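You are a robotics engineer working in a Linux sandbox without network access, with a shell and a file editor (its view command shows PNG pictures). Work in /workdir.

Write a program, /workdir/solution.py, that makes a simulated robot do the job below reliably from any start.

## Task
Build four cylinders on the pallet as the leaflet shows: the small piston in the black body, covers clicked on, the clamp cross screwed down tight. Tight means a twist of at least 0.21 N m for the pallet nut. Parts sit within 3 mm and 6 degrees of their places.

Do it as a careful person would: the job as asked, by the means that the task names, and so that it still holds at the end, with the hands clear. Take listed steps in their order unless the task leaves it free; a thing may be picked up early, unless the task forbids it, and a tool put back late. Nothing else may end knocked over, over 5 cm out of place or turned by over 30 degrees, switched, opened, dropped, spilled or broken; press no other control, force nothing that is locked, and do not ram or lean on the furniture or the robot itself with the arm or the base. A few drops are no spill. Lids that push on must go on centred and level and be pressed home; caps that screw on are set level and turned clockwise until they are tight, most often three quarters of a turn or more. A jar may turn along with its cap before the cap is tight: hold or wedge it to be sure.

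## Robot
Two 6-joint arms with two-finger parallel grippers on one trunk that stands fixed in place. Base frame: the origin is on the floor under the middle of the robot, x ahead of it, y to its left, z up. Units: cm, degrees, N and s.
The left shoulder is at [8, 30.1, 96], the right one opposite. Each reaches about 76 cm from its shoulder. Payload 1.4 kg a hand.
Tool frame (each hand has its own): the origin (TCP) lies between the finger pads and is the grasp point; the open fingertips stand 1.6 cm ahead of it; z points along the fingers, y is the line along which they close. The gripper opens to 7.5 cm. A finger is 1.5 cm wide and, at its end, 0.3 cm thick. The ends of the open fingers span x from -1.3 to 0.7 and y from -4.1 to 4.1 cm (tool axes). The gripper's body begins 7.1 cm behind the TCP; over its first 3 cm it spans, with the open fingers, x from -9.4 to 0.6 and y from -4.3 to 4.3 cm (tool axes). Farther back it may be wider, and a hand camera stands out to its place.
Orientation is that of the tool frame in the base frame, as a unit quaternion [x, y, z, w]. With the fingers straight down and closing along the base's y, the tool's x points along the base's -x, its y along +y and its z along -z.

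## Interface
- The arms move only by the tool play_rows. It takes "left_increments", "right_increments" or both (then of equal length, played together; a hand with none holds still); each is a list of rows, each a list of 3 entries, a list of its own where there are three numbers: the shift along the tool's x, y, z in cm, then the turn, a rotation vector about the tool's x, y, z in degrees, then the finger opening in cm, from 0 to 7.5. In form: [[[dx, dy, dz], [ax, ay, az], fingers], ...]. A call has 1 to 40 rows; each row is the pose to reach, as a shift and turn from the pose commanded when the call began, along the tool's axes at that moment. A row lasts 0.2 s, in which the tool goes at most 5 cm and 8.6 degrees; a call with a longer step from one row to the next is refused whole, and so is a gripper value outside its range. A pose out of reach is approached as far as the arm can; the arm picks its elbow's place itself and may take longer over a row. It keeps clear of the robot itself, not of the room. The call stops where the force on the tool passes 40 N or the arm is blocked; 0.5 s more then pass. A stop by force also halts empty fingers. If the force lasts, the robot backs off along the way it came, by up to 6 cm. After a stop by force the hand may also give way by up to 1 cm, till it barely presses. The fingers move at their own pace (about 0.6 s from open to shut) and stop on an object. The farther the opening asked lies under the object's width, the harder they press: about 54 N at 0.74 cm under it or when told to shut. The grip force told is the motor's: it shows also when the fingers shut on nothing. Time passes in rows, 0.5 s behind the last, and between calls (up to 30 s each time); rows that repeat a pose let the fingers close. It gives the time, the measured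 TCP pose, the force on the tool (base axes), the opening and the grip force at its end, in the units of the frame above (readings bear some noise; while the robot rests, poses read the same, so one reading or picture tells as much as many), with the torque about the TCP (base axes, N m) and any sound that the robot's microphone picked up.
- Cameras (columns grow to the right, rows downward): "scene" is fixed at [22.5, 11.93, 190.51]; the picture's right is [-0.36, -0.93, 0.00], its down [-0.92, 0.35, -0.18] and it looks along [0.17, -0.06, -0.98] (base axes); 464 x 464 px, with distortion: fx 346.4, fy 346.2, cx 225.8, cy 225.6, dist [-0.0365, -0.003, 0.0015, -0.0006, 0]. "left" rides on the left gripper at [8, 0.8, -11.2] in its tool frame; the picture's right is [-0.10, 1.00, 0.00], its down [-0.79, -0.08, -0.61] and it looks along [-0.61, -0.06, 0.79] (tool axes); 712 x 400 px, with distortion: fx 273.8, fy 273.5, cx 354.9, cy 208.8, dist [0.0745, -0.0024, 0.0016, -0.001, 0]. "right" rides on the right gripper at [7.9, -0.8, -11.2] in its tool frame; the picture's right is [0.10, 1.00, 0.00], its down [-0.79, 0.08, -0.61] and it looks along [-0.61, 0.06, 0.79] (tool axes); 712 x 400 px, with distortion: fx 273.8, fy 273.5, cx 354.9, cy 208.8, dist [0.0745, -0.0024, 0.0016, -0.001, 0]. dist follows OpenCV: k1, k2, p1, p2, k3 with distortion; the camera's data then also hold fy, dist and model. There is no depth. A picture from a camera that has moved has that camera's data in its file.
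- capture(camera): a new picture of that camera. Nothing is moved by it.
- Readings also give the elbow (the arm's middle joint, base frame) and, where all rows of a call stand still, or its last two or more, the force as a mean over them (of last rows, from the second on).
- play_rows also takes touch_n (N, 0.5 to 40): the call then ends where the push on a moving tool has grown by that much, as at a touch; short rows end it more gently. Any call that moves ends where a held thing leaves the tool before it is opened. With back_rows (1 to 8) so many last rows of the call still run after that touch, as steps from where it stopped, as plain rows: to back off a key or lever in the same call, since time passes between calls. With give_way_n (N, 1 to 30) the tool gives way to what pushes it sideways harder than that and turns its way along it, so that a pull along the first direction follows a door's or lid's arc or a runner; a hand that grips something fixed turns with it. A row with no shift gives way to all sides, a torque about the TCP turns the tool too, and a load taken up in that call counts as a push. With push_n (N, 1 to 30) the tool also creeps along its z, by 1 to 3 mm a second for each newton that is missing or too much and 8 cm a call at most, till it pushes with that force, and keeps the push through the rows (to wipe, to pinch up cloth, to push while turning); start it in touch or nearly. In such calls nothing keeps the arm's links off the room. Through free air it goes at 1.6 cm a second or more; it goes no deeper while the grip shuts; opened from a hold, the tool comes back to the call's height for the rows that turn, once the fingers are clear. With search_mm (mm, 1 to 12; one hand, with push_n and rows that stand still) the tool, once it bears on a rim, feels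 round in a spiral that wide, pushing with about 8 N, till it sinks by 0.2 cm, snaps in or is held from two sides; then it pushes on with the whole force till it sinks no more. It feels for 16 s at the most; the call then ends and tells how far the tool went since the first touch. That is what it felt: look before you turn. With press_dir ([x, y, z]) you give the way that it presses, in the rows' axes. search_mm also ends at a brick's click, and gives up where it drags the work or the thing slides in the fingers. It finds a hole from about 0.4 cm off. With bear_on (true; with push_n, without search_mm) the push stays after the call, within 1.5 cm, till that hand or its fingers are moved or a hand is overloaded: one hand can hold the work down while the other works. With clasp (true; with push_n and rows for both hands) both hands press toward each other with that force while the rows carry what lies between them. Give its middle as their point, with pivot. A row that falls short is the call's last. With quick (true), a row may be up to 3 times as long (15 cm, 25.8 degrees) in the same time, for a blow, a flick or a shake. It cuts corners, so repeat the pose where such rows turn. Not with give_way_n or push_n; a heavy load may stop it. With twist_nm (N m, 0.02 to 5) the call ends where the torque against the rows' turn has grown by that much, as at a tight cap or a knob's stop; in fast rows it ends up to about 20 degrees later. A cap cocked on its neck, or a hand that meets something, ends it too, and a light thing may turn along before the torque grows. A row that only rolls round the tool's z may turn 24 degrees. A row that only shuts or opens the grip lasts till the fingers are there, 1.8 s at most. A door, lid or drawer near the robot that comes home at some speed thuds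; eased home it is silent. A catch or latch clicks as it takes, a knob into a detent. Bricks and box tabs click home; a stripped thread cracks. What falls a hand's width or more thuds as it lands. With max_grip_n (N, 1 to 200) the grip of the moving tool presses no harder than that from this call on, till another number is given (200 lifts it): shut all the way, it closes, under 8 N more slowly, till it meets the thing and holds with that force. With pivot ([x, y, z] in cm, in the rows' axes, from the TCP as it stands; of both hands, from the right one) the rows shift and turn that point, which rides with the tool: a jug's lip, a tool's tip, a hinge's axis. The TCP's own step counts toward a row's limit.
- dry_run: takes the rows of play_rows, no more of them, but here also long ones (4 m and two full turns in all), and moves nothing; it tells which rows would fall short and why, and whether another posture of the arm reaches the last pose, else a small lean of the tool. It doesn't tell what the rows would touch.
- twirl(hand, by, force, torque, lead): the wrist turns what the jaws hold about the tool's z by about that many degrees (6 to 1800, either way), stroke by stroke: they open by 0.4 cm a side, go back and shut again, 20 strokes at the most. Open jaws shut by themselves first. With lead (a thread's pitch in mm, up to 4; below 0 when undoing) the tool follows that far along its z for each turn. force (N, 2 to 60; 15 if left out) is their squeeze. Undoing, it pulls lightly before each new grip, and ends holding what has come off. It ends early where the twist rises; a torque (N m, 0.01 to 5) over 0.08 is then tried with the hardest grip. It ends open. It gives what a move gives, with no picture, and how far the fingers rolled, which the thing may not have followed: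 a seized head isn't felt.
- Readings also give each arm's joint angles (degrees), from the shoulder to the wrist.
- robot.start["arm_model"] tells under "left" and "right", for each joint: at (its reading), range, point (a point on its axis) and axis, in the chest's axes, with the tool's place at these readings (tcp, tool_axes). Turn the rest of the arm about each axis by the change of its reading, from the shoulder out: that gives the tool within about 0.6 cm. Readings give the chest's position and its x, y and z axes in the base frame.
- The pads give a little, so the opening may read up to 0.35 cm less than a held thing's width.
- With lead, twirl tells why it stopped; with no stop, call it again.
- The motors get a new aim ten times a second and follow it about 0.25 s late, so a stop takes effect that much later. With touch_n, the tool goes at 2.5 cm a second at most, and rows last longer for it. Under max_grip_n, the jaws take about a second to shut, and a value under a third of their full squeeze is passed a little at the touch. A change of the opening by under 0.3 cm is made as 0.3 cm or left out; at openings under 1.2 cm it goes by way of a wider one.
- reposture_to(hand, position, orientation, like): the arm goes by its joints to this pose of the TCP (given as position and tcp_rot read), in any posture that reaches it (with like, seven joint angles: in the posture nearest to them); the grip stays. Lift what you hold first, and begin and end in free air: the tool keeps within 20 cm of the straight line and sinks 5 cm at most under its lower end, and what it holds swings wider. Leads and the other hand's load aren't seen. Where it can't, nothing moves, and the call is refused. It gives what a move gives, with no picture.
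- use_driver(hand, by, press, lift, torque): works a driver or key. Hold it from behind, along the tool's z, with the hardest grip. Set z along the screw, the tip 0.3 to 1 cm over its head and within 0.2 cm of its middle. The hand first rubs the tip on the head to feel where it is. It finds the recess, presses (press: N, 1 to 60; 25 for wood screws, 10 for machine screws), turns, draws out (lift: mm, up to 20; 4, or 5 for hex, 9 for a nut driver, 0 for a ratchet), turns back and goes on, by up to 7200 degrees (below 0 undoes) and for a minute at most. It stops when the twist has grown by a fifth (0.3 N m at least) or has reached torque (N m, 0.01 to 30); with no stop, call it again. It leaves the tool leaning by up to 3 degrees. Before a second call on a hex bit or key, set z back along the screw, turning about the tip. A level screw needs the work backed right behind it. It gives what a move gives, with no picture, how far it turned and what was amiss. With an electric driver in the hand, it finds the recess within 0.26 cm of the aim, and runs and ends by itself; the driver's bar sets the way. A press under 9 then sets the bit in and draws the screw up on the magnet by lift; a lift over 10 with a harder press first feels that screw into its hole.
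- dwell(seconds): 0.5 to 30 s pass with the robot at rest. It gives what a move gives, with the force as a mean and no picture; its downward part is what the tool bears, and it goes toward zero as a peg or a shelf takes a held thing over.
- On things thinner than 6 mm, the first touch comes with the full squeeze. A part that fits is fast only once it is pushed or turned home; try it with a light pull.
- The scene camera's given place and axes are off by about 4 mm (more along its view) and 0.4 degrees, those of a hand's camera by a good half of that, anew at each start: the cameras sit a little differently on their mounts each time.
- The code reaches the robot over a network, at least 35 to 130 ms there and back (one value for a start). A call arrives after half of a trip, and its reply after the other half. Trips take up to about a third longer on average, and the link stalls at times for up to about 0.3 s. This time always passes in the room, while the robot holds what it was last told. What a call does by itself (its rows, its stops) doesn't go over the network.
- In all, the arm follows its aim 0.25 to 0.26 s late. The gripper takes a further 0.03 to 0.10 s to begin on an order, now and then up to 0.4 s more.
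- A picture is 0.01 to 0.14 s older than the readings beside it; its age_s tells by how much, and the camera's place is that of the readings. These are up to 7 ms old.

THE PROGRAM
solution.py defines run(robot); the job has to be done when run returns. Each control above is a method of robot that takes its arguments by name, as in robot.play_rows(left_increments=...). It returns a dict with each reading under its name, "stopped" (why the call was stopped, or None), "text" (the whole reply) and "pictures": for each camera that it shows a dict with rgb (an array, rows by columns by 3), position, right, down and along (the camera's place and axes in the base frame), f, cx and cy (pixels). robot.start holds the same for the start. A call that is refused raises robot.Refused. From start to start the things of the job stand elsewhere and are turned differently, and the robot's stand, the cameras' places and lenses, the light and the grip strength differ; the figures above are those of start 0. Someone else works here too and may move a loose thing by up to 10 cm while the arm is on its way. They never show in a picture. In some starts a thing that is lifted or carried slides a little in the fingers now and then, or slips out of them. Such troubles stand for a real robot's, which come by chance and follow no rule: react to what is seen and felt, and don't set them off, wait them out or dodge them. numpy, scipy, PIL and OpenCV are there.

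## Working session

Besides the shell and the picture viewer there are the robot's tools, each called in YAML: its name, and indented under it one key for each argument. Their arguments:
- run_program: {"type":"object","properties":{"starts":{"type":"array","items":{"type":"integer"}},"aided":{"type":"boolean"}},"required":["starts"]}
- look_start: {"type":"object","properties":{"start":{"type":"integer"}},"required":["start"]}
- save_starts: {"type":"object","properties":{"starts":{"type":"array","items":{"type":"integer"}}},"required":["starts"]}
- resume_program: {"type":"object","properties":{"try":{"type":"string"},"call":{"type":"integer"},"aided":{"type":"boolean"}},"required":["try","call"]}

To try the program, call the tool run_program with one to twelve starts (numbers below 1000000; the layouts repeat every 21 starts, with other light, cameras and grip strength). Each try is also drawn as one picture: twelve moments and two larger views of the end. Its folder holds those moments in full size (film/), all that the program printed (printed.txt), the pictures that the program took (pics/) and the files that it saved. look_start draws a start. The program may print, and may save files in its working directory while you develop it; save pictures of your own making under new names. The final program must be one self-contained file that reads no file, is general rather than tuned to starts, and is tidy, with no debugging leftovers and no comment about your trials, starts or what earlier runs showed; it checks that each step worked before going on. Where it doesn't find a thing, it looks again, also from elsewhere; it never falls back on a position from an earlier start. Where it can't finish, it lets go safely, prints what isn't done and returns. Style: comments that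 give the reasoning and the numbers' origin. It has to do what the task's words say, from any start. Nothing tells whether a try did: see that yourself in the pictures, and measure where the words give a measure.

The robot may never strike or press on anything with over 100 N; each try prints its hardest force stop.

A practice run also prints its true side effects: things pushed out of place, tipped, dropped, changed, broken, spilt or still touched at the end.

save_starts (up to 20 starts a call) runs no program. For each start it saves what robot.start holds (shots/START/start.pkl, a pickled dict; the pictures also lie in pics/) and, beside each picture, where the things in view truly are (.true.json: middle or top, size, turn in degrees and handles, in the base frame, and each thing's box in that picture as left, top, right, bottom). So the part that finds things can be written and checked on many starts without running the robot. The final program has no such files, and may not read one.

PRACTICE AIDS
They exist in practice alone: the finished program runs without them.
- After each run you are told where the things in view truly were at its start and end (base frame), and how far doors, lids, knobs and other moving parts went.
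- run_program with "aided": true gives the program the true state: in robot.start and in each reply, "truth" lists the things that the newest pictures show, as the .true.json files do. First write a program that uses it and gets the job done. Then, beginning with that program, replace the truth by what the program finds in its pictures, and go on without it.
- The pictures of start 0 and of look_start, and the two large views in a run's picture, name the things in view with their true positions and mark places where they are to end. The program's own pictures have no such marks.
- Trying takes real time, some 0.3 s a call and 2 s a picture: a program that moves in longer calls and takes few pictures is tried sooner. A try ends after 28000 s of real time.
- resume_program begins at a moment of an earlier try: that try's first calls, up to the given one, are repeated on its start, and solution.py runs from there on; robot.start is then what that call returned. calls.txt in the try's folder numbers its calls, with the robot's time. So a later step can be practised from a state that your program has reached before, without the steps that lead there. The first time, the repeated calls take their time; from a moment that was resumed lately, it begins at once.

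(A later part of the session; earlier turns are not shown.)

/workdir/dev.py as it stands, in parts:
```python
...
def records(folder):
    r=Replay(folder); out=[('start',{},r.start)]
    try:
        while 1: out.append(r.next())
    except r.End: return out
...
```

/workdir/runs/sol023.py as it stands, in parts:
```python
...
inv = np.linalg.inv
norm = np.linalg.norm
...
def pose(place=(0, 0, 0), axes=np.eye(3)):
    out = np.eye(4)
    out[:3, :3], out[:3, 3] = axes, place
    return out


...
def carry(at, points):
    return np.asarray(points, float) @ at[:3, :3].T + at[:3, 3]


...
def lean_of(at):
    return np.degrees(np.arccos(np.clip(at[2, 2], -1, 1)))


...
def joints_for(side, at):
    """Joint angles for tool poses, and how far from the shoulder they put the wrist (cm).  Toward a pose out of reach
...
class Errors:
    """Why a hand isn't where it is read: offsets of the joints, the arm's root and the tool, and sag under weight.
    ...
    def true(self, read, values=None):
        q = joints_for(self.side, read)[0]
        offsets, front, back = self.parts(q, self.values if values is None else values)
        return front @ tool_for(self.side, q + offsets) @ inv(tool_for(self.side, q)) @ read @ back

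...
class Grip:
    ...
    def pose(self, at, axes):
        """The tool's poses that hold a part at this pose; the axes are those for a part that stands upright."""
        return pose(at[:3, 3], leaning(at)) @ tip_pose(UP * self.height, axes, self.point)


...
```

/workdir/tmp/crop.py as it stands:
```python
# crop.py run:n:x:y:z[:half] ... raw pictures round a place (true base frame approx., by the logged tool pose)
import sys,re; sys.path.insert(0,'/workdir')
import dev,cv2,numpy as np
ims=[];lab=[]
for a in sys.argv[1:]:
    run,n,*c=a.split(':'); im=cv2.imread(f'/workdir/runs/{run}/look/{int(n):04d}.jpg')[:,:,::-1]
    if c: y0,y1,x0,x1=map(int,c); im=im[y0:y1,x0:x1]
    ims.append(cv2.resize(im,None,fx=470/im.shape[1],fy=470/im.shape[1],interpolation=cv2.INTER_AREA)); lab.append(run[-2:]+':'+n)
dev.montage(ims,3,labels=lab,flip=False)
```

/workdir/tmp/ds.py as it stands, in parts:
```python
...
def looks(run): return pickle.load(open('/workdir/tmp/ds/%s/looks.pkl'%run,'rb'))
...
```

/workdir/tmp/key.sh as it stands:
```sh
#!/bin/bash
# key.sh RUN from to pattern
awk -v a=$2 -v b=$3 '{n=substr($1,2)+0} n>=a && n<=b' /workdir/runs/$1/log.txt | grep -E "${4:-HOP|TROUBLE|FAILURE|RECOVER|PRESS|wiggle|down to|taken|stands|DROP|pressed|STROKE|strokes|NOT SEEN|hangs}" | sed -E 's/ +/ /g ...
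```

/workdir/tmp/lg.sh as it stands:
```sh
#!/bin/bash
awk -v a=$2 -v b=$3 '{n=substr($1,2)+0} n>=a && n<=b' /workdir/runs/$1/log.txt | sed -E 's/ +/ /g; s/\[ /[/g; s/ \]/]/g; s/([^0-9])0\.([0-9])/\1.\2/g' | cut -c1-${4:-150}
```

View /workdir/tmp/a.png

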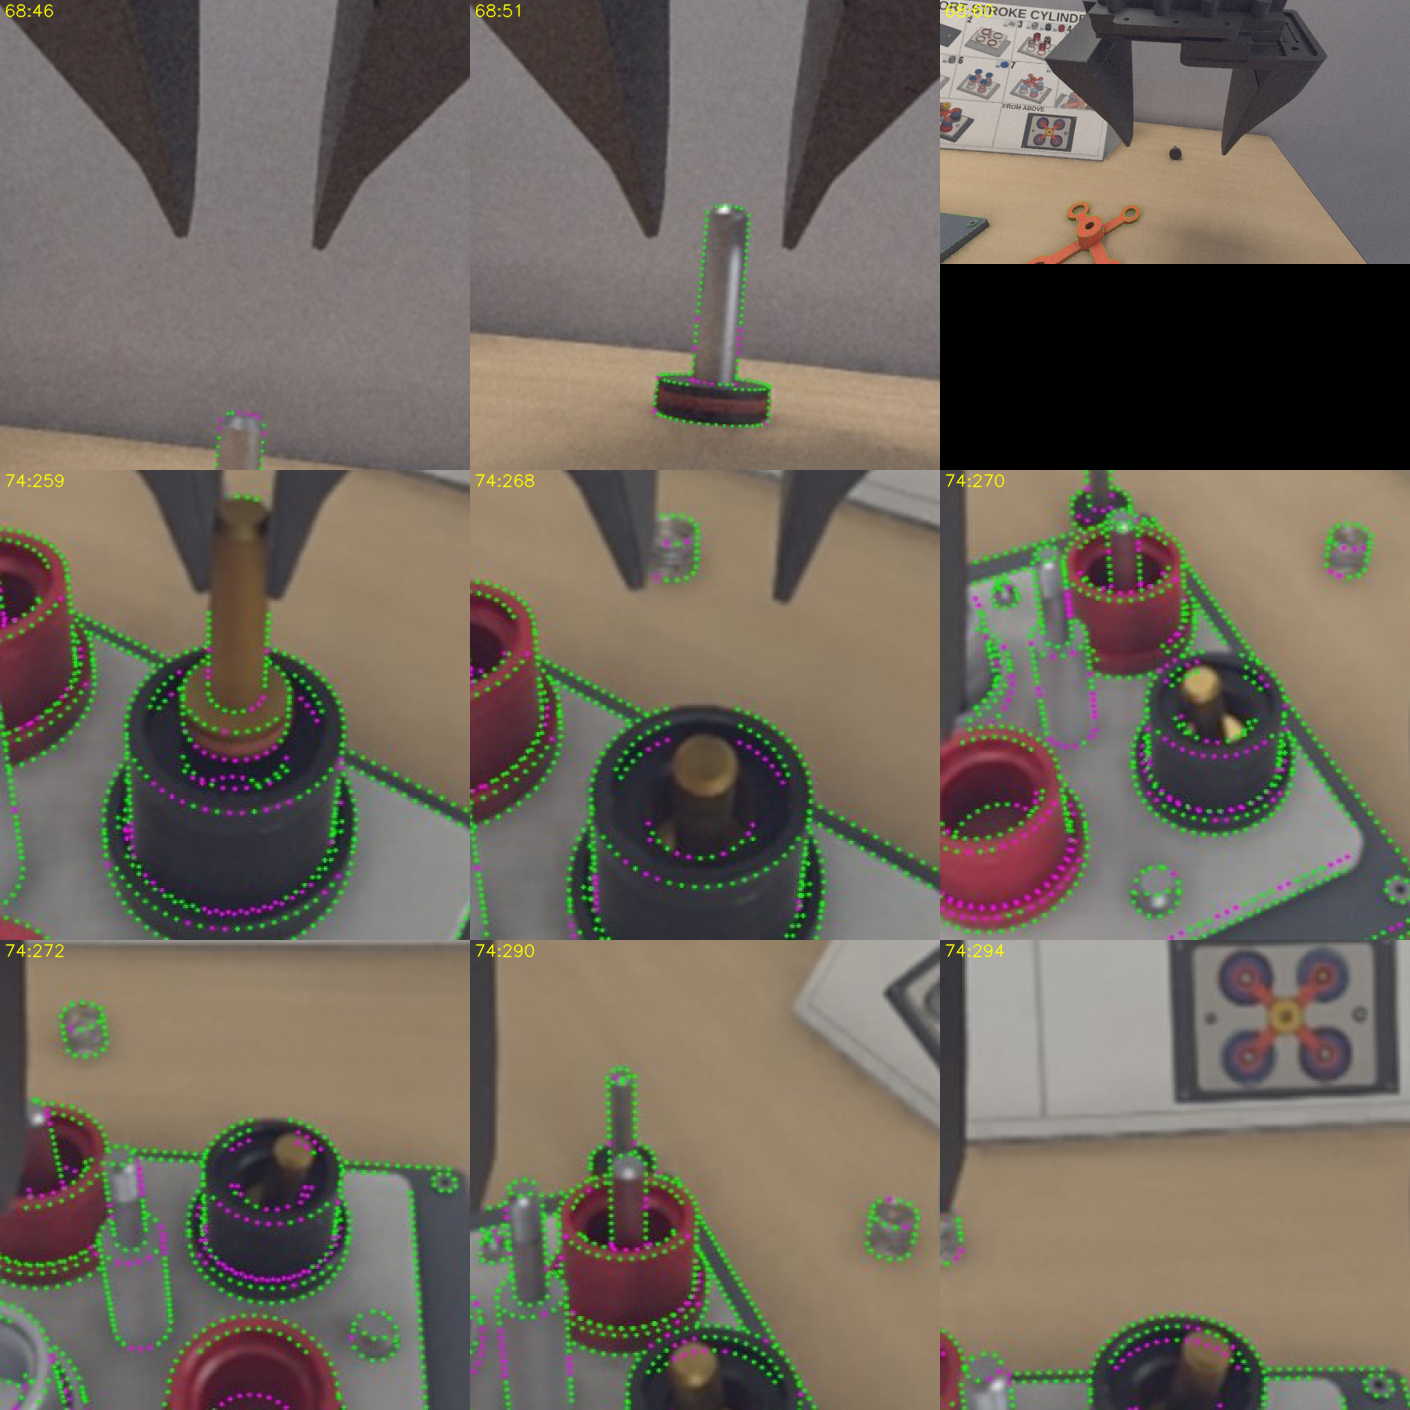

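```bash
cd /workdir; ls runs | grep -v sol | tr '\n' ' '; echo; grep -HE "HOP.*tilt (5[4-9]|6[0-9]) " runs/*/log.txt | grep -v "62.9\|62.[5-8]" | cut -c6-150; echo; grep -h -B0 "down to 0.4 " runs/02[03]*/log.txt | sed -E 's/.*\[([^]]*)\]$/\1/' | awk '{printf "%.1f\n",$3}' | sort -n | uniq -c | tr '\n' ';'
```

```text
002_start11 004_start17 005_start17 006_start0 006_start3 006_start5 006_start9 007_start1 007_start2 007_start4 007_start6 008_start1 008_start17 008_start2 008_start8 009_start17 010_start17 011_start17 012_start0 012_start1 012_start2 012_start3 012_start4 012_start6 012_start7 012_start8 013_start1 013_start2 013_start3 013_start6 014_start1 014_start10 014_start11 014_start12 014_start13 014_start14 014_start15 014_start2 014_start6 014_start7 014_start8 014_start9 015_start5 016_start26 016_start28 016_start30 016_start31 016_start34 016_start35 016_start36 016_start37 016_start38 016_start39 016_start40 016_start41 017_start13 017_start28 017_start31 017_start34 018_start1 018_start31 019_start31 019_start42 019_start43 019_start44 019_start45 019_start46 020_start47 020_start48 020_start49 020_start50 020_start51 020_start52 020_start53 020_start54 020_start55 020_start56 020_start57 020_start58 021_start51 022_start59 022_start60 022_start61 022_start62 022_start63 022_start64 022_start65 022_start66 022_start67 023_start68 023_start69 023_start70 023_start71 023_start72 023_start73 023_start74 023_start75 023_start76 023_start77 023_start78 023_start79 
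016_start26/log.txt:[28 35] HOP large piston [ 80.67 -22.36] right cost 11.1 tilt 66 yaw 5 deep 1.0 [ 55. -30.  74.] False
016_start30/log.txt:[28 35] HOP red body [69.94  0.11] left cost 6.0 tilt 58 yaw -40 deep 0.7 [56. 17. 74.] False
017_start31/log.txt:[260 342] HOP black body [37.75 -8.67] left cost 35.3 tilt 55 yaw -50 Pinch lean 180 to 100 [43.97 26.   76.47] False
019_start31/log.txt:[300 282] HOP small piston [ 57.6  -10.82] right cost 6.0 tilt 56 yaw 105 Grip lean 26 to 0 [60.91 -6.6  76.2 ] True
019_start31/log.txt:[309 294] HOP small piston [ 57.62 -10.82] right cost 6.0 tilt 56 yaw 105 Grip lean 26 to 0 [60.91 -6.6  76.2 ] True
019_start31/log.txt:[325 311] HOP small piston [ 57.68 -10.87] right cost 5.7 tilt 54 yaw 105 Grip lean 25 to 0 [60.91 -6.6  76.2 ] True
019_start31/log.txt:[331 321] HOP small piston [ 57.74 -10.9 ] right cost 5.2 tilt 58 yaw 105 Grip lean 25 to 0 [60.92 -6.6  76.2 ] True
019_start31/log.txt:[340 332] HOP small piston [ 57.78 -10.92] right cost 5.2 tilt 58 yaw 105 Grip lean 25 to 0 [60.92 -6.59 76.2 ] True
019_start31/log.txt:[352 350] HOP small piston [ 57.84 -10.85] right cost 5.8 tilt 56 yaw 100 Grip lean 25 to 0 [60.93 -6.59 76.2 ] True
019_start31/log.txt:[367 367] HOP small piston [ 57.94 -10.79] right cost 5.9 tilt 56 yaw 105 Grip lean 25 to 0 [60.94 -6.59 76.2 ] True
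019_start31/log.txt:[384 383] HOP small piston [ 57.99 -10.76] right cost 6.2 tilt 56 yaw 105 Grip lean 25 to 0 [60.94 -6.59 76.2 ] True
019_start31/log.txt:[397 399] HOP small piston [ 57.97 -10.73] right cost 6.6 tilt 58 yaw 105 Grip lean 26 to 0 [60.94 -6.59 76.2 ] True
019_start31/log.txt:[408 414] HOP small piston [ 57.92 -10.7 ] right cost 7.0 tilt 60 yaw 105 Grip lean 26 to 0 [60.95 -6.59 76.2 ] True
019_start31/log.txt:[421 429] HOP small piston [ 57.93 -10.66] right cost 7.3 tilt 60 yaw 105 Grip lean 26 to 0 [60.95 -6.59 76.2 ] True
019_start31/log.txt:[427 439] HOP small piston [ 57.89 -10.64] right cost 7.7 tilt 62 yaw 105 Grip lean 26 to 0 [60.95 -6.59 76.2 ] True
019_start31/log.txt:[434 452] HOP small piston [ 57.87 -10.63] right cost 7.6 tilt 62 yaw 105 Grip lean 26 to 0 [60.95 -6.59 76.2 ] True
019_start31/log.txt:[438 462] HOP small piston [ 57.88 -10.61] right cost 8.0 tilt 60 yaw 100 Grip lean 26 to 0 [60.96 -6.59 76.2 ] True
019_start31/log.txt:[448 477] HOP small piston [ 57.91 -10.6 ] right cost 8.1 tilt 58 yaw 105 Grip lean 26 to 0 [60.96 -6.58 76.2 ] True
019_start31/log.txt:[456 491] HOP small piston [ 57.91 -10.6 ] right cost 8.1 tilt 58 yaw 105 Grip lean 26 to 0 [60.96 -6.58 76.2 ] True
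019_start31/log.txt:[460 501] HOP small piston [ 57.92 -10.6 ] right cost 8.1 tilt 58 yaw 105 Grip lean 26 to 0 [60.96 -6.58 76.2 ] True
019_start31/log.txt:[464 512] HOP small piston [ 57.91 -10.6 ] right cost 8.1 tilt 58 yaw 105 Grip lean 26 to 0 [60.96 -6.58 76.2 ] True
019_start31/log.txt:[474 528] HOP small piston [ 57.92 -10.59] right cost 8.1 tilt 58 yaw 105 Grip lean 26 to 0 [60.96 -6.58 76.2 ] True
019_start31/log.txt:[478 538] HOP small piston [ 57.92 -10.59] right cost 8.1 tilt 58 yaw 105 Grip lean 26 to 0 [60.96 -6.58 76.2 ] True
019_start31/log.txt:[488 554] HOP small piston [ 57.85 -10.6 ] right cost 8.1 tilt 58 yaw 105 Grip lean 26 to 0 [60.96 -6.58 76.2 ] True
019_start31/log.txt:[502 572] HOP small piston [ 57.89 -10.59] right cost 8.5 tilt 60 yaw 105 Grip lean 26 to 0 [60.96 -6.58 76.2 ] True
019_start31/log.txt:[516 592] HOP small piston [ 57.97 -10.59] right cost 8.6 tilt 60 yaw 105 Grip lean 27 to 0 [60.96 -6.58 76.2 ] True
019_start43/log.txt:[813 1021] HOP spring [ 33.47 -31.85] left cost 7.3 tilt 54 yaw -65 Grip lean 0 to 0 [53.49  5.47 78.98] True
019_start43/log.txt:[1301 1715] HOP cover [45.35 -0.17] right cost 35.3 tilt 55 yaw 30 Pinch lean 179 to 99 [ 37.35 -21.9   76.17] False
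020_start47/log.txt:[46 34] HOP large piston [ 80.39 -21.87] right cost 11.1 tilt 66 yaw 5 Grip lean 0 to 0 [ 55. -21.  74.] False
020_start47/log.txt:[101 99] HOP black body [42.2  41.85] left cost 3.9 tilt 54 yaw 20 Grip lean 0 to 0 [59.12  4.17 75.8 ] True
020_start51/log.txt:[46 35] HOP red body [70.09  0.08] right cost 4.7 tilt 58 yaw 20 Grip lean 0 to 0 [38. 15. 74.] False
020_start57/log.txt:[521 617] HOP clamp cross [ 75.83 -25.29] right cost 4.9 tilt 56 yaw 5 Grip lean 0 to 0 [51.65  2.04 79.9 ] True
022_start65/log.txt:[52 47] HOP pallet [75.23 32.99] left cost 5.0 tilt 56 yaw -10 Grip lean 0 to 0 [55.98 -3.24 75.  ] True
023_start68/log.txt:[43 32] HOP large piston [ 80.77 -22.21] right cost 11.1 tilt 66 yaw 5 Grip lean 0 to 0 [ 55. -21.  74.] False
023_start72/log.txt:[40 34] HOP red body [70.04  0.24] left cost 8.6 tilt 58 yaw -35 Grip lean 0 to 0 [56. 17. 74.] False
023_start72/log.txt:[555 724] HOP silver body [80.11 20.65] left cost 11.1 tilt 62 yaw -5 Grip lean 0 to 0 [58. 16. 74.] False
023_start74/log.txt:[984 1352] HOP small piston [62.47 70.1 ] left cost 4.7 tilt 55 yaw 60 Pinch lean 76 to 1 [41.87 27.01 73.99] False
023_start74/log.txt:[1011 1380] HOP small piston [62.28 70.23] left cost 4.7 tilt 55 yaw 60 Pinch lean 76 to 1 [41.83 27.01 73.99] False
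023_start74/log.txt:[1019 1390] HOP small piston [62.2 70.3] left cost 4.7 tilt 55 yaw 60 Pinch lean 76 to 1 [41.83 27.01 73.99] False
023_start74/log.txt:[1030 1402] HOP small piston [62.2  70.27] left cost 4.7 tilt 55 yaw 60 Pinch lean 76 to 1 [41.83 27.01 73.99] False
023_start74/log.txt:[1039 1412] HOP small piston [62.18 70.29] left cost 4.7 tilt 55 yaw 60 Pinch lean 76 to 1 [41.83 27.01 73.99] False
023_start74/log.txt:[1047 1422] HOP small piston [62.15 70.33] left cost 4.7 tilt 55 yaw 60 Pinch lean 76 to 1 [41.83 27.01 73.99] False
023_start74/log.txt:[1058 1434] HOP small piston [62.16 70.32] left cost 4.7 tilt 55 yaw 60 Pinch lean 76 to 1 [41.83 27.01 73.99] False
023_start74/log.txt:[1067 1444] HOP small piston [62.17 70.31] left cost 4.7 tilt 55 yaw 60 Pinch lean 76 to 1 [41.83 27.01 73.99] False
023_start74/log.txt:[1075 1455] HOP small piston [62.18 70.34] left cost 4.7 tilt 55 yaw 60 Pinch lean 76 to 1 [41.83 27.01 73.99] False
023_start74/log.txt:[1083 1465] HOP small piston [62.17 70.26] left cost 4.7 tilt 55 yaw 60 Pinch lean 76 to 1 [41.83 27.01 73.99] False
023_start74/log.txt:[1091 1475] HOP small piston [62.12 70.31] left cost 4.7 tilt 55 yaw 60 Pinch lean 76 to 1 [41.83 27.01 73.99] False
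023_start74/log.txt:[1099 1486] HOP small piston [62.1  70.32] left cost 4.7 tilt 55 yaw 60 Pinch lean 76 to 1 [41.83 27.01 73.99] False
023_start74/log.txt:[1107 1496] HOP small piston [62.13 70.33] left cost 4.7 tilt 55 yaw 60 Pinch lean 76 to 1 [41.83 27.01 73.99] False
023_start74/log.txt:[1118 1507] HOP small piston [62.06 70.31] left cost 4.7 tilt 55 yaw 60 Pinch lean 76 to 1 [41.83 27.01 73.99] False
023_start74/log.txt:[1127 1518] HOP small piston [62.06 70.28] left cost 4.7 tilt 55 yaw 60 Pinch lean 76 to 1 [41.83 27.01 73.99] False
023_start74/log.txt:[1139 1530] HOP small piston [62.08 70.27] left cost 4.7 tilt 55 yaw 60 Pinch lean 76 to 1 [41.83 27.01 73.99] False
023_start78/log.txt:[496 595] HOP clamp cross [ 75.8  -25.31] right cost 5.0 tilt 56 yaw 5 Grip lean 0 to 0 [51.61  2.04 79.9 ] True

      7 -0.1;     11 -0.0;    116 0.0;     27 0.1;     15 0.2;      5 0.3;      2 0.4;      3 0.5;      1 0.7;      1 0.9;      2 1.5;      1 1.6;
```

```bash
cd /workdir; df -h /workdir | tail -1; du -sh runs tmp; cat tmp/hl.py; (timeout 550 python tmp/dump.py 023_start68 /workdir/runs/sol023.py 60; timeout 500 python tmp/dump.py 023_start73 /workdir/runs/sol023.py 290 ) & (timeout 550 python tmp/dump.py 023_start74 /workdir/runs/sol023.py 350); wait
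```

```text
/dev/vda        252G   15G   67G  19% /
13G	runs
1.1G	tmp
from ds import *
import time
S['note']=lambda *a: None
runs=sys.argv[1:]
for run in runs:
    try: R=dev.records('/workdir/runs/'+run)
    except FileNotFoundError: print(run,'gone'); continue
    last=-99
    for l in looks(run):
        e=l['before']['eyes'][l['eye']]
        if e['load'] is None or 'read' not in l: continue
        sh=l['shares'].get(e['load'])
        if not sh or sh[0]>0.7: continue
        if l['n']-last<12: last=l['n']; continue
        last=l['n']
        w=world(l['before']); eye=w.eyes[l['eye']]; eye.girth=eye.load.kind.width
        v=w.open_view(eye,pic(R[l['n']]),l['read']); t0=time.time(); old=eye.taken
        w.fit_load(v)
        print(run,l['n'],eye.load.kind.name,'old %.2f/%d'%sh,'new %.2f'%v.shares[eye.load],step_of(inv(old)@eye.hold),'%.1fs'%(time.time()-t0))
023_start68 15
023_start73 77
023_start74 101
```

```bash
cd /workdir; cat tmp/ds.py; tmp/lg.sh 020_start47 46 66 130 | grep -vE "drift|looked for"| sed -E 's/ T \[[^]]*\]//; s/look shift \[[^]]*\] \[[^]]*\]/look/' | head -22; tmp/key.sh 023_start72 480 600 "HOP|FAIL|DROP|FALLEN|NOT SEEN|gap|taken|new \[\(" 140
```

```text
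import sys,pickle,copy; sys.path.insert(0,'/workdir')
import dev,numpy as np
np.set_printoptions(suppress=True,precision=2,linewidth=200)
S=dev.src(); globals().update(S)
KN={k.name:k for k in KINDS}
TN={'pallet':'cylinder pallet','red body':'cylinder body','black body':'cylinder body','silver body':'cylinder body','large piston':'large piston','small piston':'small piston','spring':'return spring','cover':'cylinder cover','clamp cross':'clamp cross','nut':'pallet nut'}
HT={'pallet':8.1,'red body':3.2,'black body':3.2,'silver body':3.2,'large piston':4.6,'small piston':4.6,'spring':1.6,'cover':1.4,'clamp cross':2.2,'nut':2.6}
def looks(run): return pickle.load(open('/workdir/tmp/ds/%s/looks.pkl'%run,'rb'))
def world(s):
    w=World(); w.doubt=s['doubt'].copy()
    for d in s['things']:
        t=Thing(KN[d['kind']],d['at'],d['slot']); vars(t).update({**d,'kind':t.kind}); w.things.append(t)
    for side,e in zip((1,-1),s['eyes']):
        eye=w.add_eye(side,e['given_mount'])
        for k in 'mount gain opening hold taken'.split(): setattr(eye,k,e[k])
        eye.load=None if e['load'] is None else w.things[e['load']]; eye.errors.values=e['values'].copy(); eye.errors.posture=e['posture']
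    return w
def truth_of(T,kind,near):
    c=[t for t in T if t['name']==TN[kind]]
    if not c: return None
    t=min(c,key=lambda t:norm(np.array(t['centre'])-near))
    return t if norm(np.array(t['centre'])-near)<3 else None
def pic(rec): return list(rec[2]['pictures'].values())[0]
[46 34] r 5 rows [33.52 -42.75 96.99] lag [-.33 .07 .01] F [3.8 -1.6 1.4] w 7.51 
[46 34] mount [-.19 -.13 .26 .16 .21 .01] .9642857142857143
[46 34] look basepl:.95/175
[46 34] new 10.684322033898304 [('pallet', array([61. , 31.05])), ('cover', array([34.39, -4.02])), ('cover', array([40.16, 2.81])
[46 34] look basepl:1.00/27 pallet:.92/260 cover:.89/36 cover:.95/39 nut:1.00/9
[46 34] new 10.684322033898304 [('cover', array([41.69, 18.97])), ('silver body', array([47.08, 31.57])), ('spring', array([35.89,
[46 34] look basepl:.92/31 cover:1.00/30 cover:1.00/5 nut:1.00/15 cover:.95/40 spring:.67/11
[46 34] new 10.684322033898304 [('cover', array([33.52, 21.23])), ('red body', array([40.61, 49.92])), ('black body', array([42.19
[46 34] look basepl:.93/79 pallet:.96/207 cover:.97/33 silver:.72/33 cover:1.00/8 redbod:.97/
[46 34] new 17.739322033898304 []
[46 34] look basepl:.94/171 pallet:.93/431 silver:.47/34
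[46 34] new 31.454868252385694 []
[46 34] look basepl:.95/184 cover:.85/27 cover:1.00/40 nut:.91/11 spring:.79/14 cover:.91/3
[46 34] new 42.32696127564151 [('clamp cross', array([63.63, -14.58])), ('red body', array([42. , 9.09])), ('large piston', array(
[46 34] look basepl:.96/149 cover:.82/48 cover:.91/44 nut:.94/36 spring:.89/11 cover:1.00/12
[46 34] new 48.67654805250101 []
[46 34] look basepl:.98/56 cover:.91/42 cover:.97/37 nut:1.00/7 largep:.88/41 cover:1.00/18 cl
[46 34] new 48.67654805250101 [('large piston', array([49.35, -31.76])), ('small piston', array([41.93, -33.89])), ('spring', arra
[46 34] look cover:.97/34 cover:1.00/30 nut:1.00/12 largep:.82/45 spring:.83/10 spring:1.00/7
[46 34] new 48.67654805250101 []
[46 34] look clampc:.95/121 largep:.92/41 smallp:.86/35 spring:.81/9 spring:.94/11
[46 34] new 48.67654805250101 []
[496 646] HOP cover [43.61 -18.11] right cost .0 tilt 20 yaw 20 Grip lean 0 to 0 [53.53 -6.08 78.83] True
[499 654] gap 6.8706985 miss [.15 .03 4.73]
[502 657] gap 6.8706985 miss [.01 -0. .06]
[503 659] taken cover width 3.84 off [.22 -.03 .86]
[529 691] HOP clamp cross [63.86 -24.22] right cost .2 tilt 30 yaw 15 Grip lean 0 to 0 [56.99 -2.67 79.9] True
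[531 694] gap 8.67876 miss [.05 -.18 4.91]
[537 700] gap 8.67876 miss [-.04 -.02 -.17]
[539 703] taken clamp cross width 2.46 off [.16 -.06 .98]
[555 724] HOP silver body [80.11 20.65] left cost 11.1 tilt 62 yaw -5 Grip lean 0 to 0 [58. 16. 74.] False
[561 736] gap 13.9969 miss [-.33 .08 4.84]
[561 736] HOP nut [50.53 -40.97] right cost .2 tilt 30 yaw -15 Grip lean 0 to 0 [56.98 -2.67 82.8] True
[564 744] gap 18.4 miss [.03 -.11 4.82]
[567 747] gap 18.4 miss [.07 -.02 .05]
[568 749] taken nut width 3.07 off [.24 -.02 .88]
```

```bash
cd /workdir; tmp/lg.sh 020_start47 47 62 130 | grep -vE "drift|looked for"| sed -E 's/ T \[[^]]*\]//; s/look shift \[[^]]*\] \[[^]]*\]/look/' | head -18; tmp/lg.sh 016_start26 29 40 130 | grep -vE "drift|looked for"| sed -E 's/ T \[[^]]*\]//; s/look shift \[[^]]*\] \[[^]]*\]/look/' | head -16; cd tmp; cat > t1.py <<'EOF'
from ds import *
R=dev.records('/workdir/runs/023_start68')
L=[l for l in looks('023_start68') if l['n']==51][0]
a=L['after']; t=min(a['things'],key=lambda t:norm(t['at'][:2,3]-[80,-22]))
print('piston',t['at'][:3,3],'tool',L['tool'][:3,3],'rod top in tool',carry(inv(L['tool'])@t['at'],[[0,0,3.6],[0,0,4.0],[0,0,4.45]]))
e=Errors(-1); e.values=a['eyes'][1]['values']; e.posture=a['eyes'][1]['posture']; print(e.values[:6])
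for n in range(44,58):
    if R[n][0]=='play_rows':
        r=R[n][2]; rd=pose(r['right_position'],Rotation.from_quat(r['right_tcp_rot']).as_matrix()); T=e.true(rd)
        print(n,r['right_joint angles'] if 'right_joint angles' in r else [k for k in r if 'joint' in k],joints_for(-1,rd)[1].round(2),carry(inv(T)@t['at'],[0,0,4.0]), 'tilt %.1f'%(180-lean_of(T)))
EOF
python t1.py
```

```text
[47 49] r 17 rows [78.24 -22.03 83.47] lag [.04 -.05 -.2] F [-8.7 -.8 1.9] w 2.79 
[49 49] look largep:.88/57
[49 49] gap 3.7562795 miss [-.46 .04 4.96]
[50 51] r 4 rows [78.76 -21.98 79.15] lag [.22 -.1 -.07] F [-3.1 .2 1.3] w 2.79 
[51 52] r 1 rows [78.91 -22.03 79.06] lag [.09 -.11 -.35] F [-5.7 -1.1 2.2] w 2.79 
[52 53] r 1 rows [78.85 -22. 78.59] lag [.11 -.14 -.16] F [-1.6 -1. .4] w 2.79 
[53 53] r 1 rows [78.81 -21.88 78.62] lag [.12 -.29 -.01] F [-5.5 .2 3.1] w 2.79 
[54 54] r 1 rows [78.84 -22.19 78.53] lag [.12 -.13 .24] F [-5.2 -.1 1.1] w 2.79 
[56 54] look largep:.81/91
[56 54] gap 3.7562795 miss [-.08 -.13 -.22]
[57 55] r 1 rows [78.92 -22.08 78.84] lag [.12 -.09 .18] F [5.1 .9 -3.1] w 2.79 
[58 56] r 1 rows [78.85 -22.05 78.87] lag [.19 -.12 .15] F [-2. .2 .3] w .82 
[58 56] taken large piston width .82 off [-.06 .02 1.62]
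[59 58] r 3 rows [78.85 -22.06 80.11] lag [.11 -.08 .13] F [-1.6 -.3 0.] w .82 
[61 58] hold share .78/81 surprise 12.0 loose [.06 -.07 .2 -.45 -.56 .04] used [0. -.06 .17 -.34 -.07 .04]
[61 58] look *largep:.78/81
[62 62] r 16 rows [53.34 -21.17 80.4] lag [.17 -.13 .21] F [1.1 .3 .7] w .82 
[29 47] r 17 rows [78.6 -22.48 83.29] lag [-.04 -.08 -.02] F [4. .4 -.5] w 2.77 
[30 47] look largep:.85/61
[30 47] gap 4.195659 miss [-.31 .01 4.66]
[31 49] r 4 rows [78.97 -22.49 79.35] lag [.02 -.09 -.09] F [-5.5 -1. 1.4] w 2.77 
[32 49] r 1 rows [79.21 -22.51 79.12] lag [-.16 -.08 -.43] F [-3.2 -.2 2.3] w 2.77 
[33 50] r 1 rows [79.02 -22.45 78.68] lag [-.14 -.13 -.33] F [-6.2 -.4 2.1] w 2.77 
[34 51] r 1 rows [79.04 -22.54 78.76] lag [-.14 -.1 -.31] F [-1.3 -1.2 .1] w 2.77 
[35 51] look largep:.80/91
[35 51] gap 4.195659 miss [-.06 -.05 .06]
[36 52] r 1 rows [79.07 -22.54 78.65] lag [-.13 -.1 -.12] F [1.3 1.4 -1.] w .82 
[36 52] taken large piston width .82 off [-.28 .05 1.61]
[37 53] r 2 rows [78.77 -22.59 78.74] lag [.18 -.05 .79] F [.6 .2 -1.5] w .82 
[38 53] hold share .83/82 surprise .8 loose [.05 -0. .03 -.15 .2 .01] used [.01 -.01 .02 -.11 .16 .01]
[38 53] look *largep:.83/82
[39 57] r 16 rows [53.09 -29.89 80.44] lag [.29 -.13 .09] F [.7 -.3 1.] w .82 
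[40 57] hold share .81/82 surprise .4 loose [.02 -0. .02 -.2 .07 -0.] used [0. -.01 .02 -.14 .06 -0.]
piston [ 80.72 -22.25  74.  ] tool [ 79.23 -22.28  78.84] rod top in tool [[ 0.53 -0.11  1.86]
 [ 0.17 -0.11  1.7 ]
 [-0.25 -0.11  1.51]]
[ 1.82  0.03 -0.76 -0.19  3.68 -0.1 ]
44 [4.5, 79.9, 0.0, 31.3, 3.9, 87.8, 0.4] 51.02 [ 4.25 -0.19  4.05] tilt 65.8
47 [4.4, 88.7, 0.0, 22.9, 3.5, 87.8, 0.4] 51.47 [ 0.58 -0.17  1.93] tilt 65.8
48 [4.4, 89.7, 0.0, 21.9, 3.4, 87.8, 0.4] 51.52 [ 0.27 -0.06  1.71] tilt 65.9
49 [4.4, 89.9, 0.0, 21.7, 3.4, 87.8, 0.4] 51.5 [ 0.17 -0.11  1.7 ] tilt 65.9
52 [4.3, 89.8, 0.0, 23.0, 2.4, 87.7, 0.4] 51.45 [-0.4   0.05  1.57] tilt 65.8
53 [4.3, 90.5, 0.0, 19.6, 4.6, 87.7, 0.4] 51.56 [0.59 0.02 1.73] tilt 66.2
54 [4.3, 88.4, 0.0, 26.0, 0.8, 87.7, 0.4] 51.33 [-0.41  0.03  1.67] tilt 65.9
55 [4.3, 89.1, 0.0, 23.0, 3.0, 87.7, 0.4] 51.43 [0.2  0.04 1.79] tilt 65.9
56 [4.3, 89.5, 0.0, 21.7, 3.8, 87.7, 0.4] 51.49 [0.5  0.02 1.83] tilt 65.9
57 [4.3, 89.4, 0.0, 22.1, 3.4, 87.7, 0.4] 51.49 [0.41 0.05 1.77] tilt 66.0
```

```bash
cd /workdir; ls tmp/ds | tr '\n' ' '; echo; cat > tmp/t2.py <<'EOF'
import glob,re,numpy as np
for f in sorted(glob.glob('/workdir/runs/02[0-9]_*/log.txt')+glob.glob('/workdir/runs/019_*/log.txt')):
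    kind=None; prev=None
    for l in open(f):
        m=re.search(r'taken (.*) width',l)
        if m: kind=m.group(1); prev=None
        m=re.match(r'\[(\d+) .*hold share (\S+) surprise (\S+) loose \[(.*)\] used \[(.*)\]',l)
        if m:
            u=np.array(m.group(5).split(),float)
            if np.linalg.norm(u[:3])>0.2 or np.linalg.norm(u[3:5])>2.5: print(f.split('/')[3][:3]+'_'+f.split('/')[3][9:],m.group(1),kind,'prev',prev,'now',m.group(2),'sur',m.group(3),u.round(1).tolist())
            prev=m.group(2)
EOF
python tmp/t2.py | awk '{k=$1 $3; if (c[k]++<2) print}' | cut -c1-130; grep -c "PRESS.*piston" runs/0{16,19,20,22,23}*/log.txt | grep -v ":0"
```

```text
012_start0 012_start1 012_start2 012_start3 012_start4 012_start6 012_start7 012_start8 014_start1 014_start10 014_start11 014_start12 014_start13 014_start15 014_start2 014_start6 014_start8 014_start9 017_start13 017_start28 017_start31 017_start34 019_start31 019_start42 019_start43 019_start44 019_start45 019_start46 022_start61 022_start62 022_start63 022_start64 022_start65 022_start66 022_start67 023_start68 023_start73 023_start74 
019_43 97 pallet prev 0.87/764 now 0.88/764 sur 11.2 [0.0, 0.0, -0.3, 1.2, -0.6, 1.6]
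019_43 417 black body prev 0.89/84 now 0.95/77 sur 8.4 [-0.1, -0.0, -0.7, -0.7, 0.6, -0.2]
019_43 671 small piston prev 0.98/61 now 0.93/71 sur 0.5 [0.0, -0.0, -0.9, -0.1, -0.7, 0.0]
019_43 860 spring prev None now 0.51/10 sur 2.1 [-0.0, -0.0, -0.7, -0.4, 0.1, 0.0]
019_43 865 spring prev 0.51/18 now 0.62/24 sur 0.9 [0.0, -0.0, -0.8, -0.0, -0.0, 0.0]
019_43 1095 cover prev None now 0.96/62 sur 272.9 [0.0, 0.1, -0.4, 15.3, 1.8, 0.6]
019_46 233 large piston prev 0.69/66 now 0.66/68 sur 16.4 [-0.1, -0.2, 0.3, -1.4, 0.5, -0.0]
020_48 411 spring prev None now 0.87/8 sur 0.8 [-0.0, -0.0, -1.2, 0.4, -0.5, 0.0]
020_48 586 clamp cross prev None now 0.89/344 sur 18.7 [0.0, -0.1, 0.3, 0.1, -0.0, 0.1]
020_49 179 silver body prev 0.93/58 now 0.77/59 sur 23.7 [0.3, 0.1, -0.4, 0.4, -1.0, 0.0]
020_51 340 spring prev None now 1.00/9 sur 0.9 [-0.0, -0.0, -0.8, 0.3, -0.4, -0.0]
020_53 109 pallet prev 0.92/816 now 0.93/820 sur 7.8 [0.0, 0.0, -0.6, 0.6, 0.1, -1.8]
020_53 478 spring prev 0.65/14 now 0.75/16 sur 0.1 [-0.0, 0.0, -0.5, -0.0, -0.1, 0.0]
020_54 372 spring prev None now 0.77/9 sur 0.4 [-0.0, -0.0, -1.3, 0.4, -0.6, 0.0]
020_56 357 spring prev 0.95/13 now 0.73/15 sur 0.2 [0.0, 0.0, -0.4, 0.4, -0.6, 0.0]
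020_56 361 spring prev 0.73/15 now 0.68/18 sur 0.9 [-0.0, -0.0, -0.4, -0.3, 0.5, -0.0]
020_58 231 small piston prev 0.86/66 now 0.87/69 sur 13.4 [-0.0, -0.2, -0.7, -2.1, 0.4, 0.0]
020_58 363 spring prev None now 0.88/11 sur 1.3 [-0.0, -0.0, -0.8, -1.2, 0.9, -0.0]
022_59 350 spring prev None now 0.82/9 sur 0.4 [0.0, 0.0, -1.3, 1.2, 0.2, -0.0]
022_60 66 pallet prev 0.94/704 now 0.90/718 sur 5.5 [-0.0, -0.0, -0.3, -0.2, -0.1, -0.2]
022_60 177 silver body prev 0.96/56 now 0.86/52 sur 18.0 [-0.3, -0.0, 0.0, -0.1, 2.9, -0.1]
022_61 830 clamp cross prev 0.82/358 now 0.94/347 sur 15.4 [-0.0, -0.0, -0.2, -0.4, -0.0, -0.1]
022_61 833 clamp cross prev 0.94/347 now 0.92/351 sur 15.7 [0.0, -0.0, -0.2, -0.4, -0.0, -0.1]
022_62 252 large piston prev 0.71/78 now 0.66/76 sur 12.9 [-0.1, -0.2, 0.1, -1.0, 0.6, 0.0]
022_63 315 small piston prev 0.93/56 now 0.99/59 sur 25.9 [-0.0, -0.0, -0.4, -0.9, 0.9, -0.0]
022_65 130 black body prev 0.95/92 now 0.69/91 sur 14.7 [-0.0, -0.1, -0.7, -0.5, 0.2, -0.0]
022_65 497 spring prev None now 0.93/9 sur 1.2 [-0.0, 0.0, -0.3, -0.0, 0.3, -0.0]
022_66 62 pallet prev 0.91/736 now 0.92/735 sur 17.8 [0.1, 0.0, -0.3, 0.2, -0.4, 2.7]
022_67 298 large piston prev 0.96/78 now 0.86/59 sur 17.7 [-0.0, 0.0, 0.4, 0.1, 0.2, -0.0]
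022_67 344 spring prev None now 1.00/7 sur 0.2 [-0.0, -0.0, -0.4, -0.2, 0.2, 0.0]
022_67 398 spring prev None now 0.87/9 sur 2.3 [0.0, 0.0, -0.3, 0.6, -0.9, 0.0]
023_69 349 large piston prev 0.62/68 now 0.68/65 sur 21.1 [-0.1, -0.1, 0.3, -0.7, 1.2, -0.0]
023_70 318 spring prev None now 0.91/7 sur 0.2 [-0.0, -0.0, -0.5, 0.1, -0.1, -0.0]
023_70 330 spring prev 0.67/16 now 0.60/22 sur 0.9 [-0.0, -0.0, -0.8, -0.2, 0.2, 0.0]
023_71 372 spring prev None now 0.71/12 sur 1.7 [-0.0, -0.0, -1.0, -0.6, 1.3, -0.0]
023_72 269 large piston prev 0.71/68 now 0.76/70 sur 30.5 [-0.1, -0.4, 0.0, -5.6, 1.6, 0.0]
023_73 193 small piston prev 0.82/61 now 0.90/58 sur 9.7 [-0.1, -0.1, 0.1, -0.7, 0.8, -0.0]
023_73 196 small piston prev 0.90/58 now 0.91/54 sur 12.6 [-0.1, -0.1, 0.1, -0.8, 0.9, 0.0]
023_73 237 large piston prev 0.70/66 now 0.69/68 sur 32.2 [-0.5, -0.2, 0.0, -2.6, 5.8, 0.0]
023_73 578 large piston prev 0.71/71 now 0.66/49 sur 1.6 [0.0, -0.0, -1.3, 0.1, 0.2, 0.0]
023_75 349 spring prev None now 0.83/8 sur 0.2 [-0.0, -0.0, -1.4, 0.4, -0.6, -0.0]
023_76 65 pallet prev 0.96/739 now 0.95/743 sur 5.3 [0.0, -0.0, -0.6, -0.2, -0.1, -0.5]
023_76 396 spring prev None now 0.86/9 sur 0.3 [-0.0, -0.0, -1.0, -0.0, 0.0, 0.0]
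023_76 401 spring prev 0.86/9 now 0.47/26 sur 0.7 [0.0, 0.0, -0.6, 0.2, -0.4, -0.0]
023_78 199 large piston prev None now 0.97/76 sur 18.2 [-0.2, -0.0, 0.2, -0.1, 0.4, 0.0]
023_78 304 spring prev None now 0.94/9 sur 0.1 [-0.0, -0.0, -1.4, -0.2, 0.2, -0.0]
runs/019_start31/log.txt:1
runs/020_start52/log.txt:1
runs/020_start53/log.txt:1
runs/020_start56/log.txt:1
runs/022_start62/log.txt:3
runs/023_start72/log.txt:1
runs/023_start73/log.txt:2
runs/023_start75/log.txt:1
```

```bash
cd /workdir; for r in 020_start52 020_start53 020_start56 022_start62 023_start72 023_start75; do echo == $r; grep -B14 -A14 "PRESS.*piston" runs/$r/log.txt | grep -E "down to|stands|pressed|PRESS" | sed -E 's/ +/ /g' | cut -c1-100; done; echo; grep -h "stands.*piston" runs/02[03]*/log.txt | sed -E 's/.*\[([^]]*)\] lean (.*)/\1 \2/' | awk '{d=sqrt($1*$1+$2*$2); a[sprintf("%.2f",int(d*20)/20)]++; b[sprintf("%.1f",$3)]++; c[int($4)]++} END{for(k in a) printf "xy%s:%d ",k,a[k]; print ""; for(k in b) printf "z%s:%d ",k,b[k]; print ""; for(k in c) printf "lean%s:%d ",k,c[k]}'; grep -h "PRESS" runs/02[03]*/log.txt | awk '{print $4,$5}' | sed 's/ left//; s/ right//' | sort | uniq -c; c=330:610:560:840; python tmp/crop.py 023_start75:349:$c 023_start78:304:$c 023_start76:396:$c 023_start76:401:$c 023_start70:330:$c 023_start72:269:380:660:560:840
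```

```text
== 020_start52
[285 294] down to 2.1999999999999997 [0.04 0.07 0.22]
[286 296] down to 0.4 [0.05 0.08 0.06]
[290 298] stands large piston [0.05 0.07 0.26] lean 0.4
[290 298] PRESS large piston left tilt 20
[298 315] pressed 4 [-0.33 0.09 -0.37]
[301 317] stands large piston [-0.01 -0.05 0.08] lean 0.4
== 020_start53
[355 427] down to 2.1999999999999997 [-0.02 -0.01 0.01]
[356 428] down to 0.4 [-0.01 -0.05 0.02]
[359 431] stands large piston [0.07 0. 0.23] lean 0.3
[359 431] PRESS large piston right tilt 15
[371 449] pressed 4 [-0.16 -0.12 -0.22]
== 020_start56
[280 290] down to 2.1999999999999997 [ 0.06 0. -0.05]
[281 292] down to 0.4 [ 0.11 0.03 -0.03]
[285 294] stands large piston [0.11 0.04 0.36] lean 0.6
[285 294] PRESS large piston left tilt 15
[293 311] pressed 4 [-0.27 0.13 -0.36]
[296 313] stands large piston [0.09 0.08 0.19] lean 0.6
== 022_start62
[282 259] down to 2.1999999999999997 [0.08 0.05 0.08]
[283 261] down to 0.4 [0.02 0.02 0.05]
[287 263] stands large piston [0.03 0.03 0.39] lean 0.4
[287 263] PRESS large piston left tilt 15
[296 279] pressed 4 [-0.09 0.13 -0.46]
[300 282] stands large piston [-0.02 -0.01 0.28] lean 0.5
[300 282] PRESS large piston left tilt 15
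[308 292] pressed 7 [ 0.02 0.11 -0.42]
[315 296] stands large piston [0.01 0.03 0.47] lean 0.2
[315 296] PRESS large piston left tilt 15
[323 307] pressed 10 [-0.23 0.24 -0.69]
[327 310] stands large piston [-0. -0.04 1.21] lean 0.2
== 023_start72
[272 342] down to 2.1999999999999997 [0.1 0.11 0.37]
[274 348] down to 2.1999999999999997 [ 0.09 0.13 -0.5 ]
[275 349] down to 0.4 [0.25 0.21 0.17]
[278 352] stands large piston [ 0.19 0.2 -0.33] lean 0.9
[278 352] PRESS large piston right tilt 20
[285 362] pressed 4 [-0.02 -0.03 0.03]
[288 365] stands large piston [ 0.16 0.11 -0.35] lean 0.8
== 023_start75
[216 249] down to 2.1999999999999997 [ 0.02 0.01 -0.17]
[217 251] down to 0.4 [0.03 0.01 0.07]
[220 253] stands large piston [ 0.19 -0.19 0.02] lean 2.0
[220 253] PRESS large piston left tilt 20
[228 270] pressed 4 [-0.1 -0.04 -0.11]
[231 272] stands large piston [ 0.1 -0.12 -0.3 ] lean 0.6

xy0.10:20 xy0.20:1 xy0.30:1 xy0.05:34 xy0.15:3 xy0.25:2 xy0.35:1 xy0.00:35 
z0.4:1 z-0.0:28 z-0.1:6 z-0.3:6 z0.0:41 z0.1:11 z0.2:3 z0.3:1 
lean0:96 lean2:1       1 black body
     92 cover
      7 large piston
```

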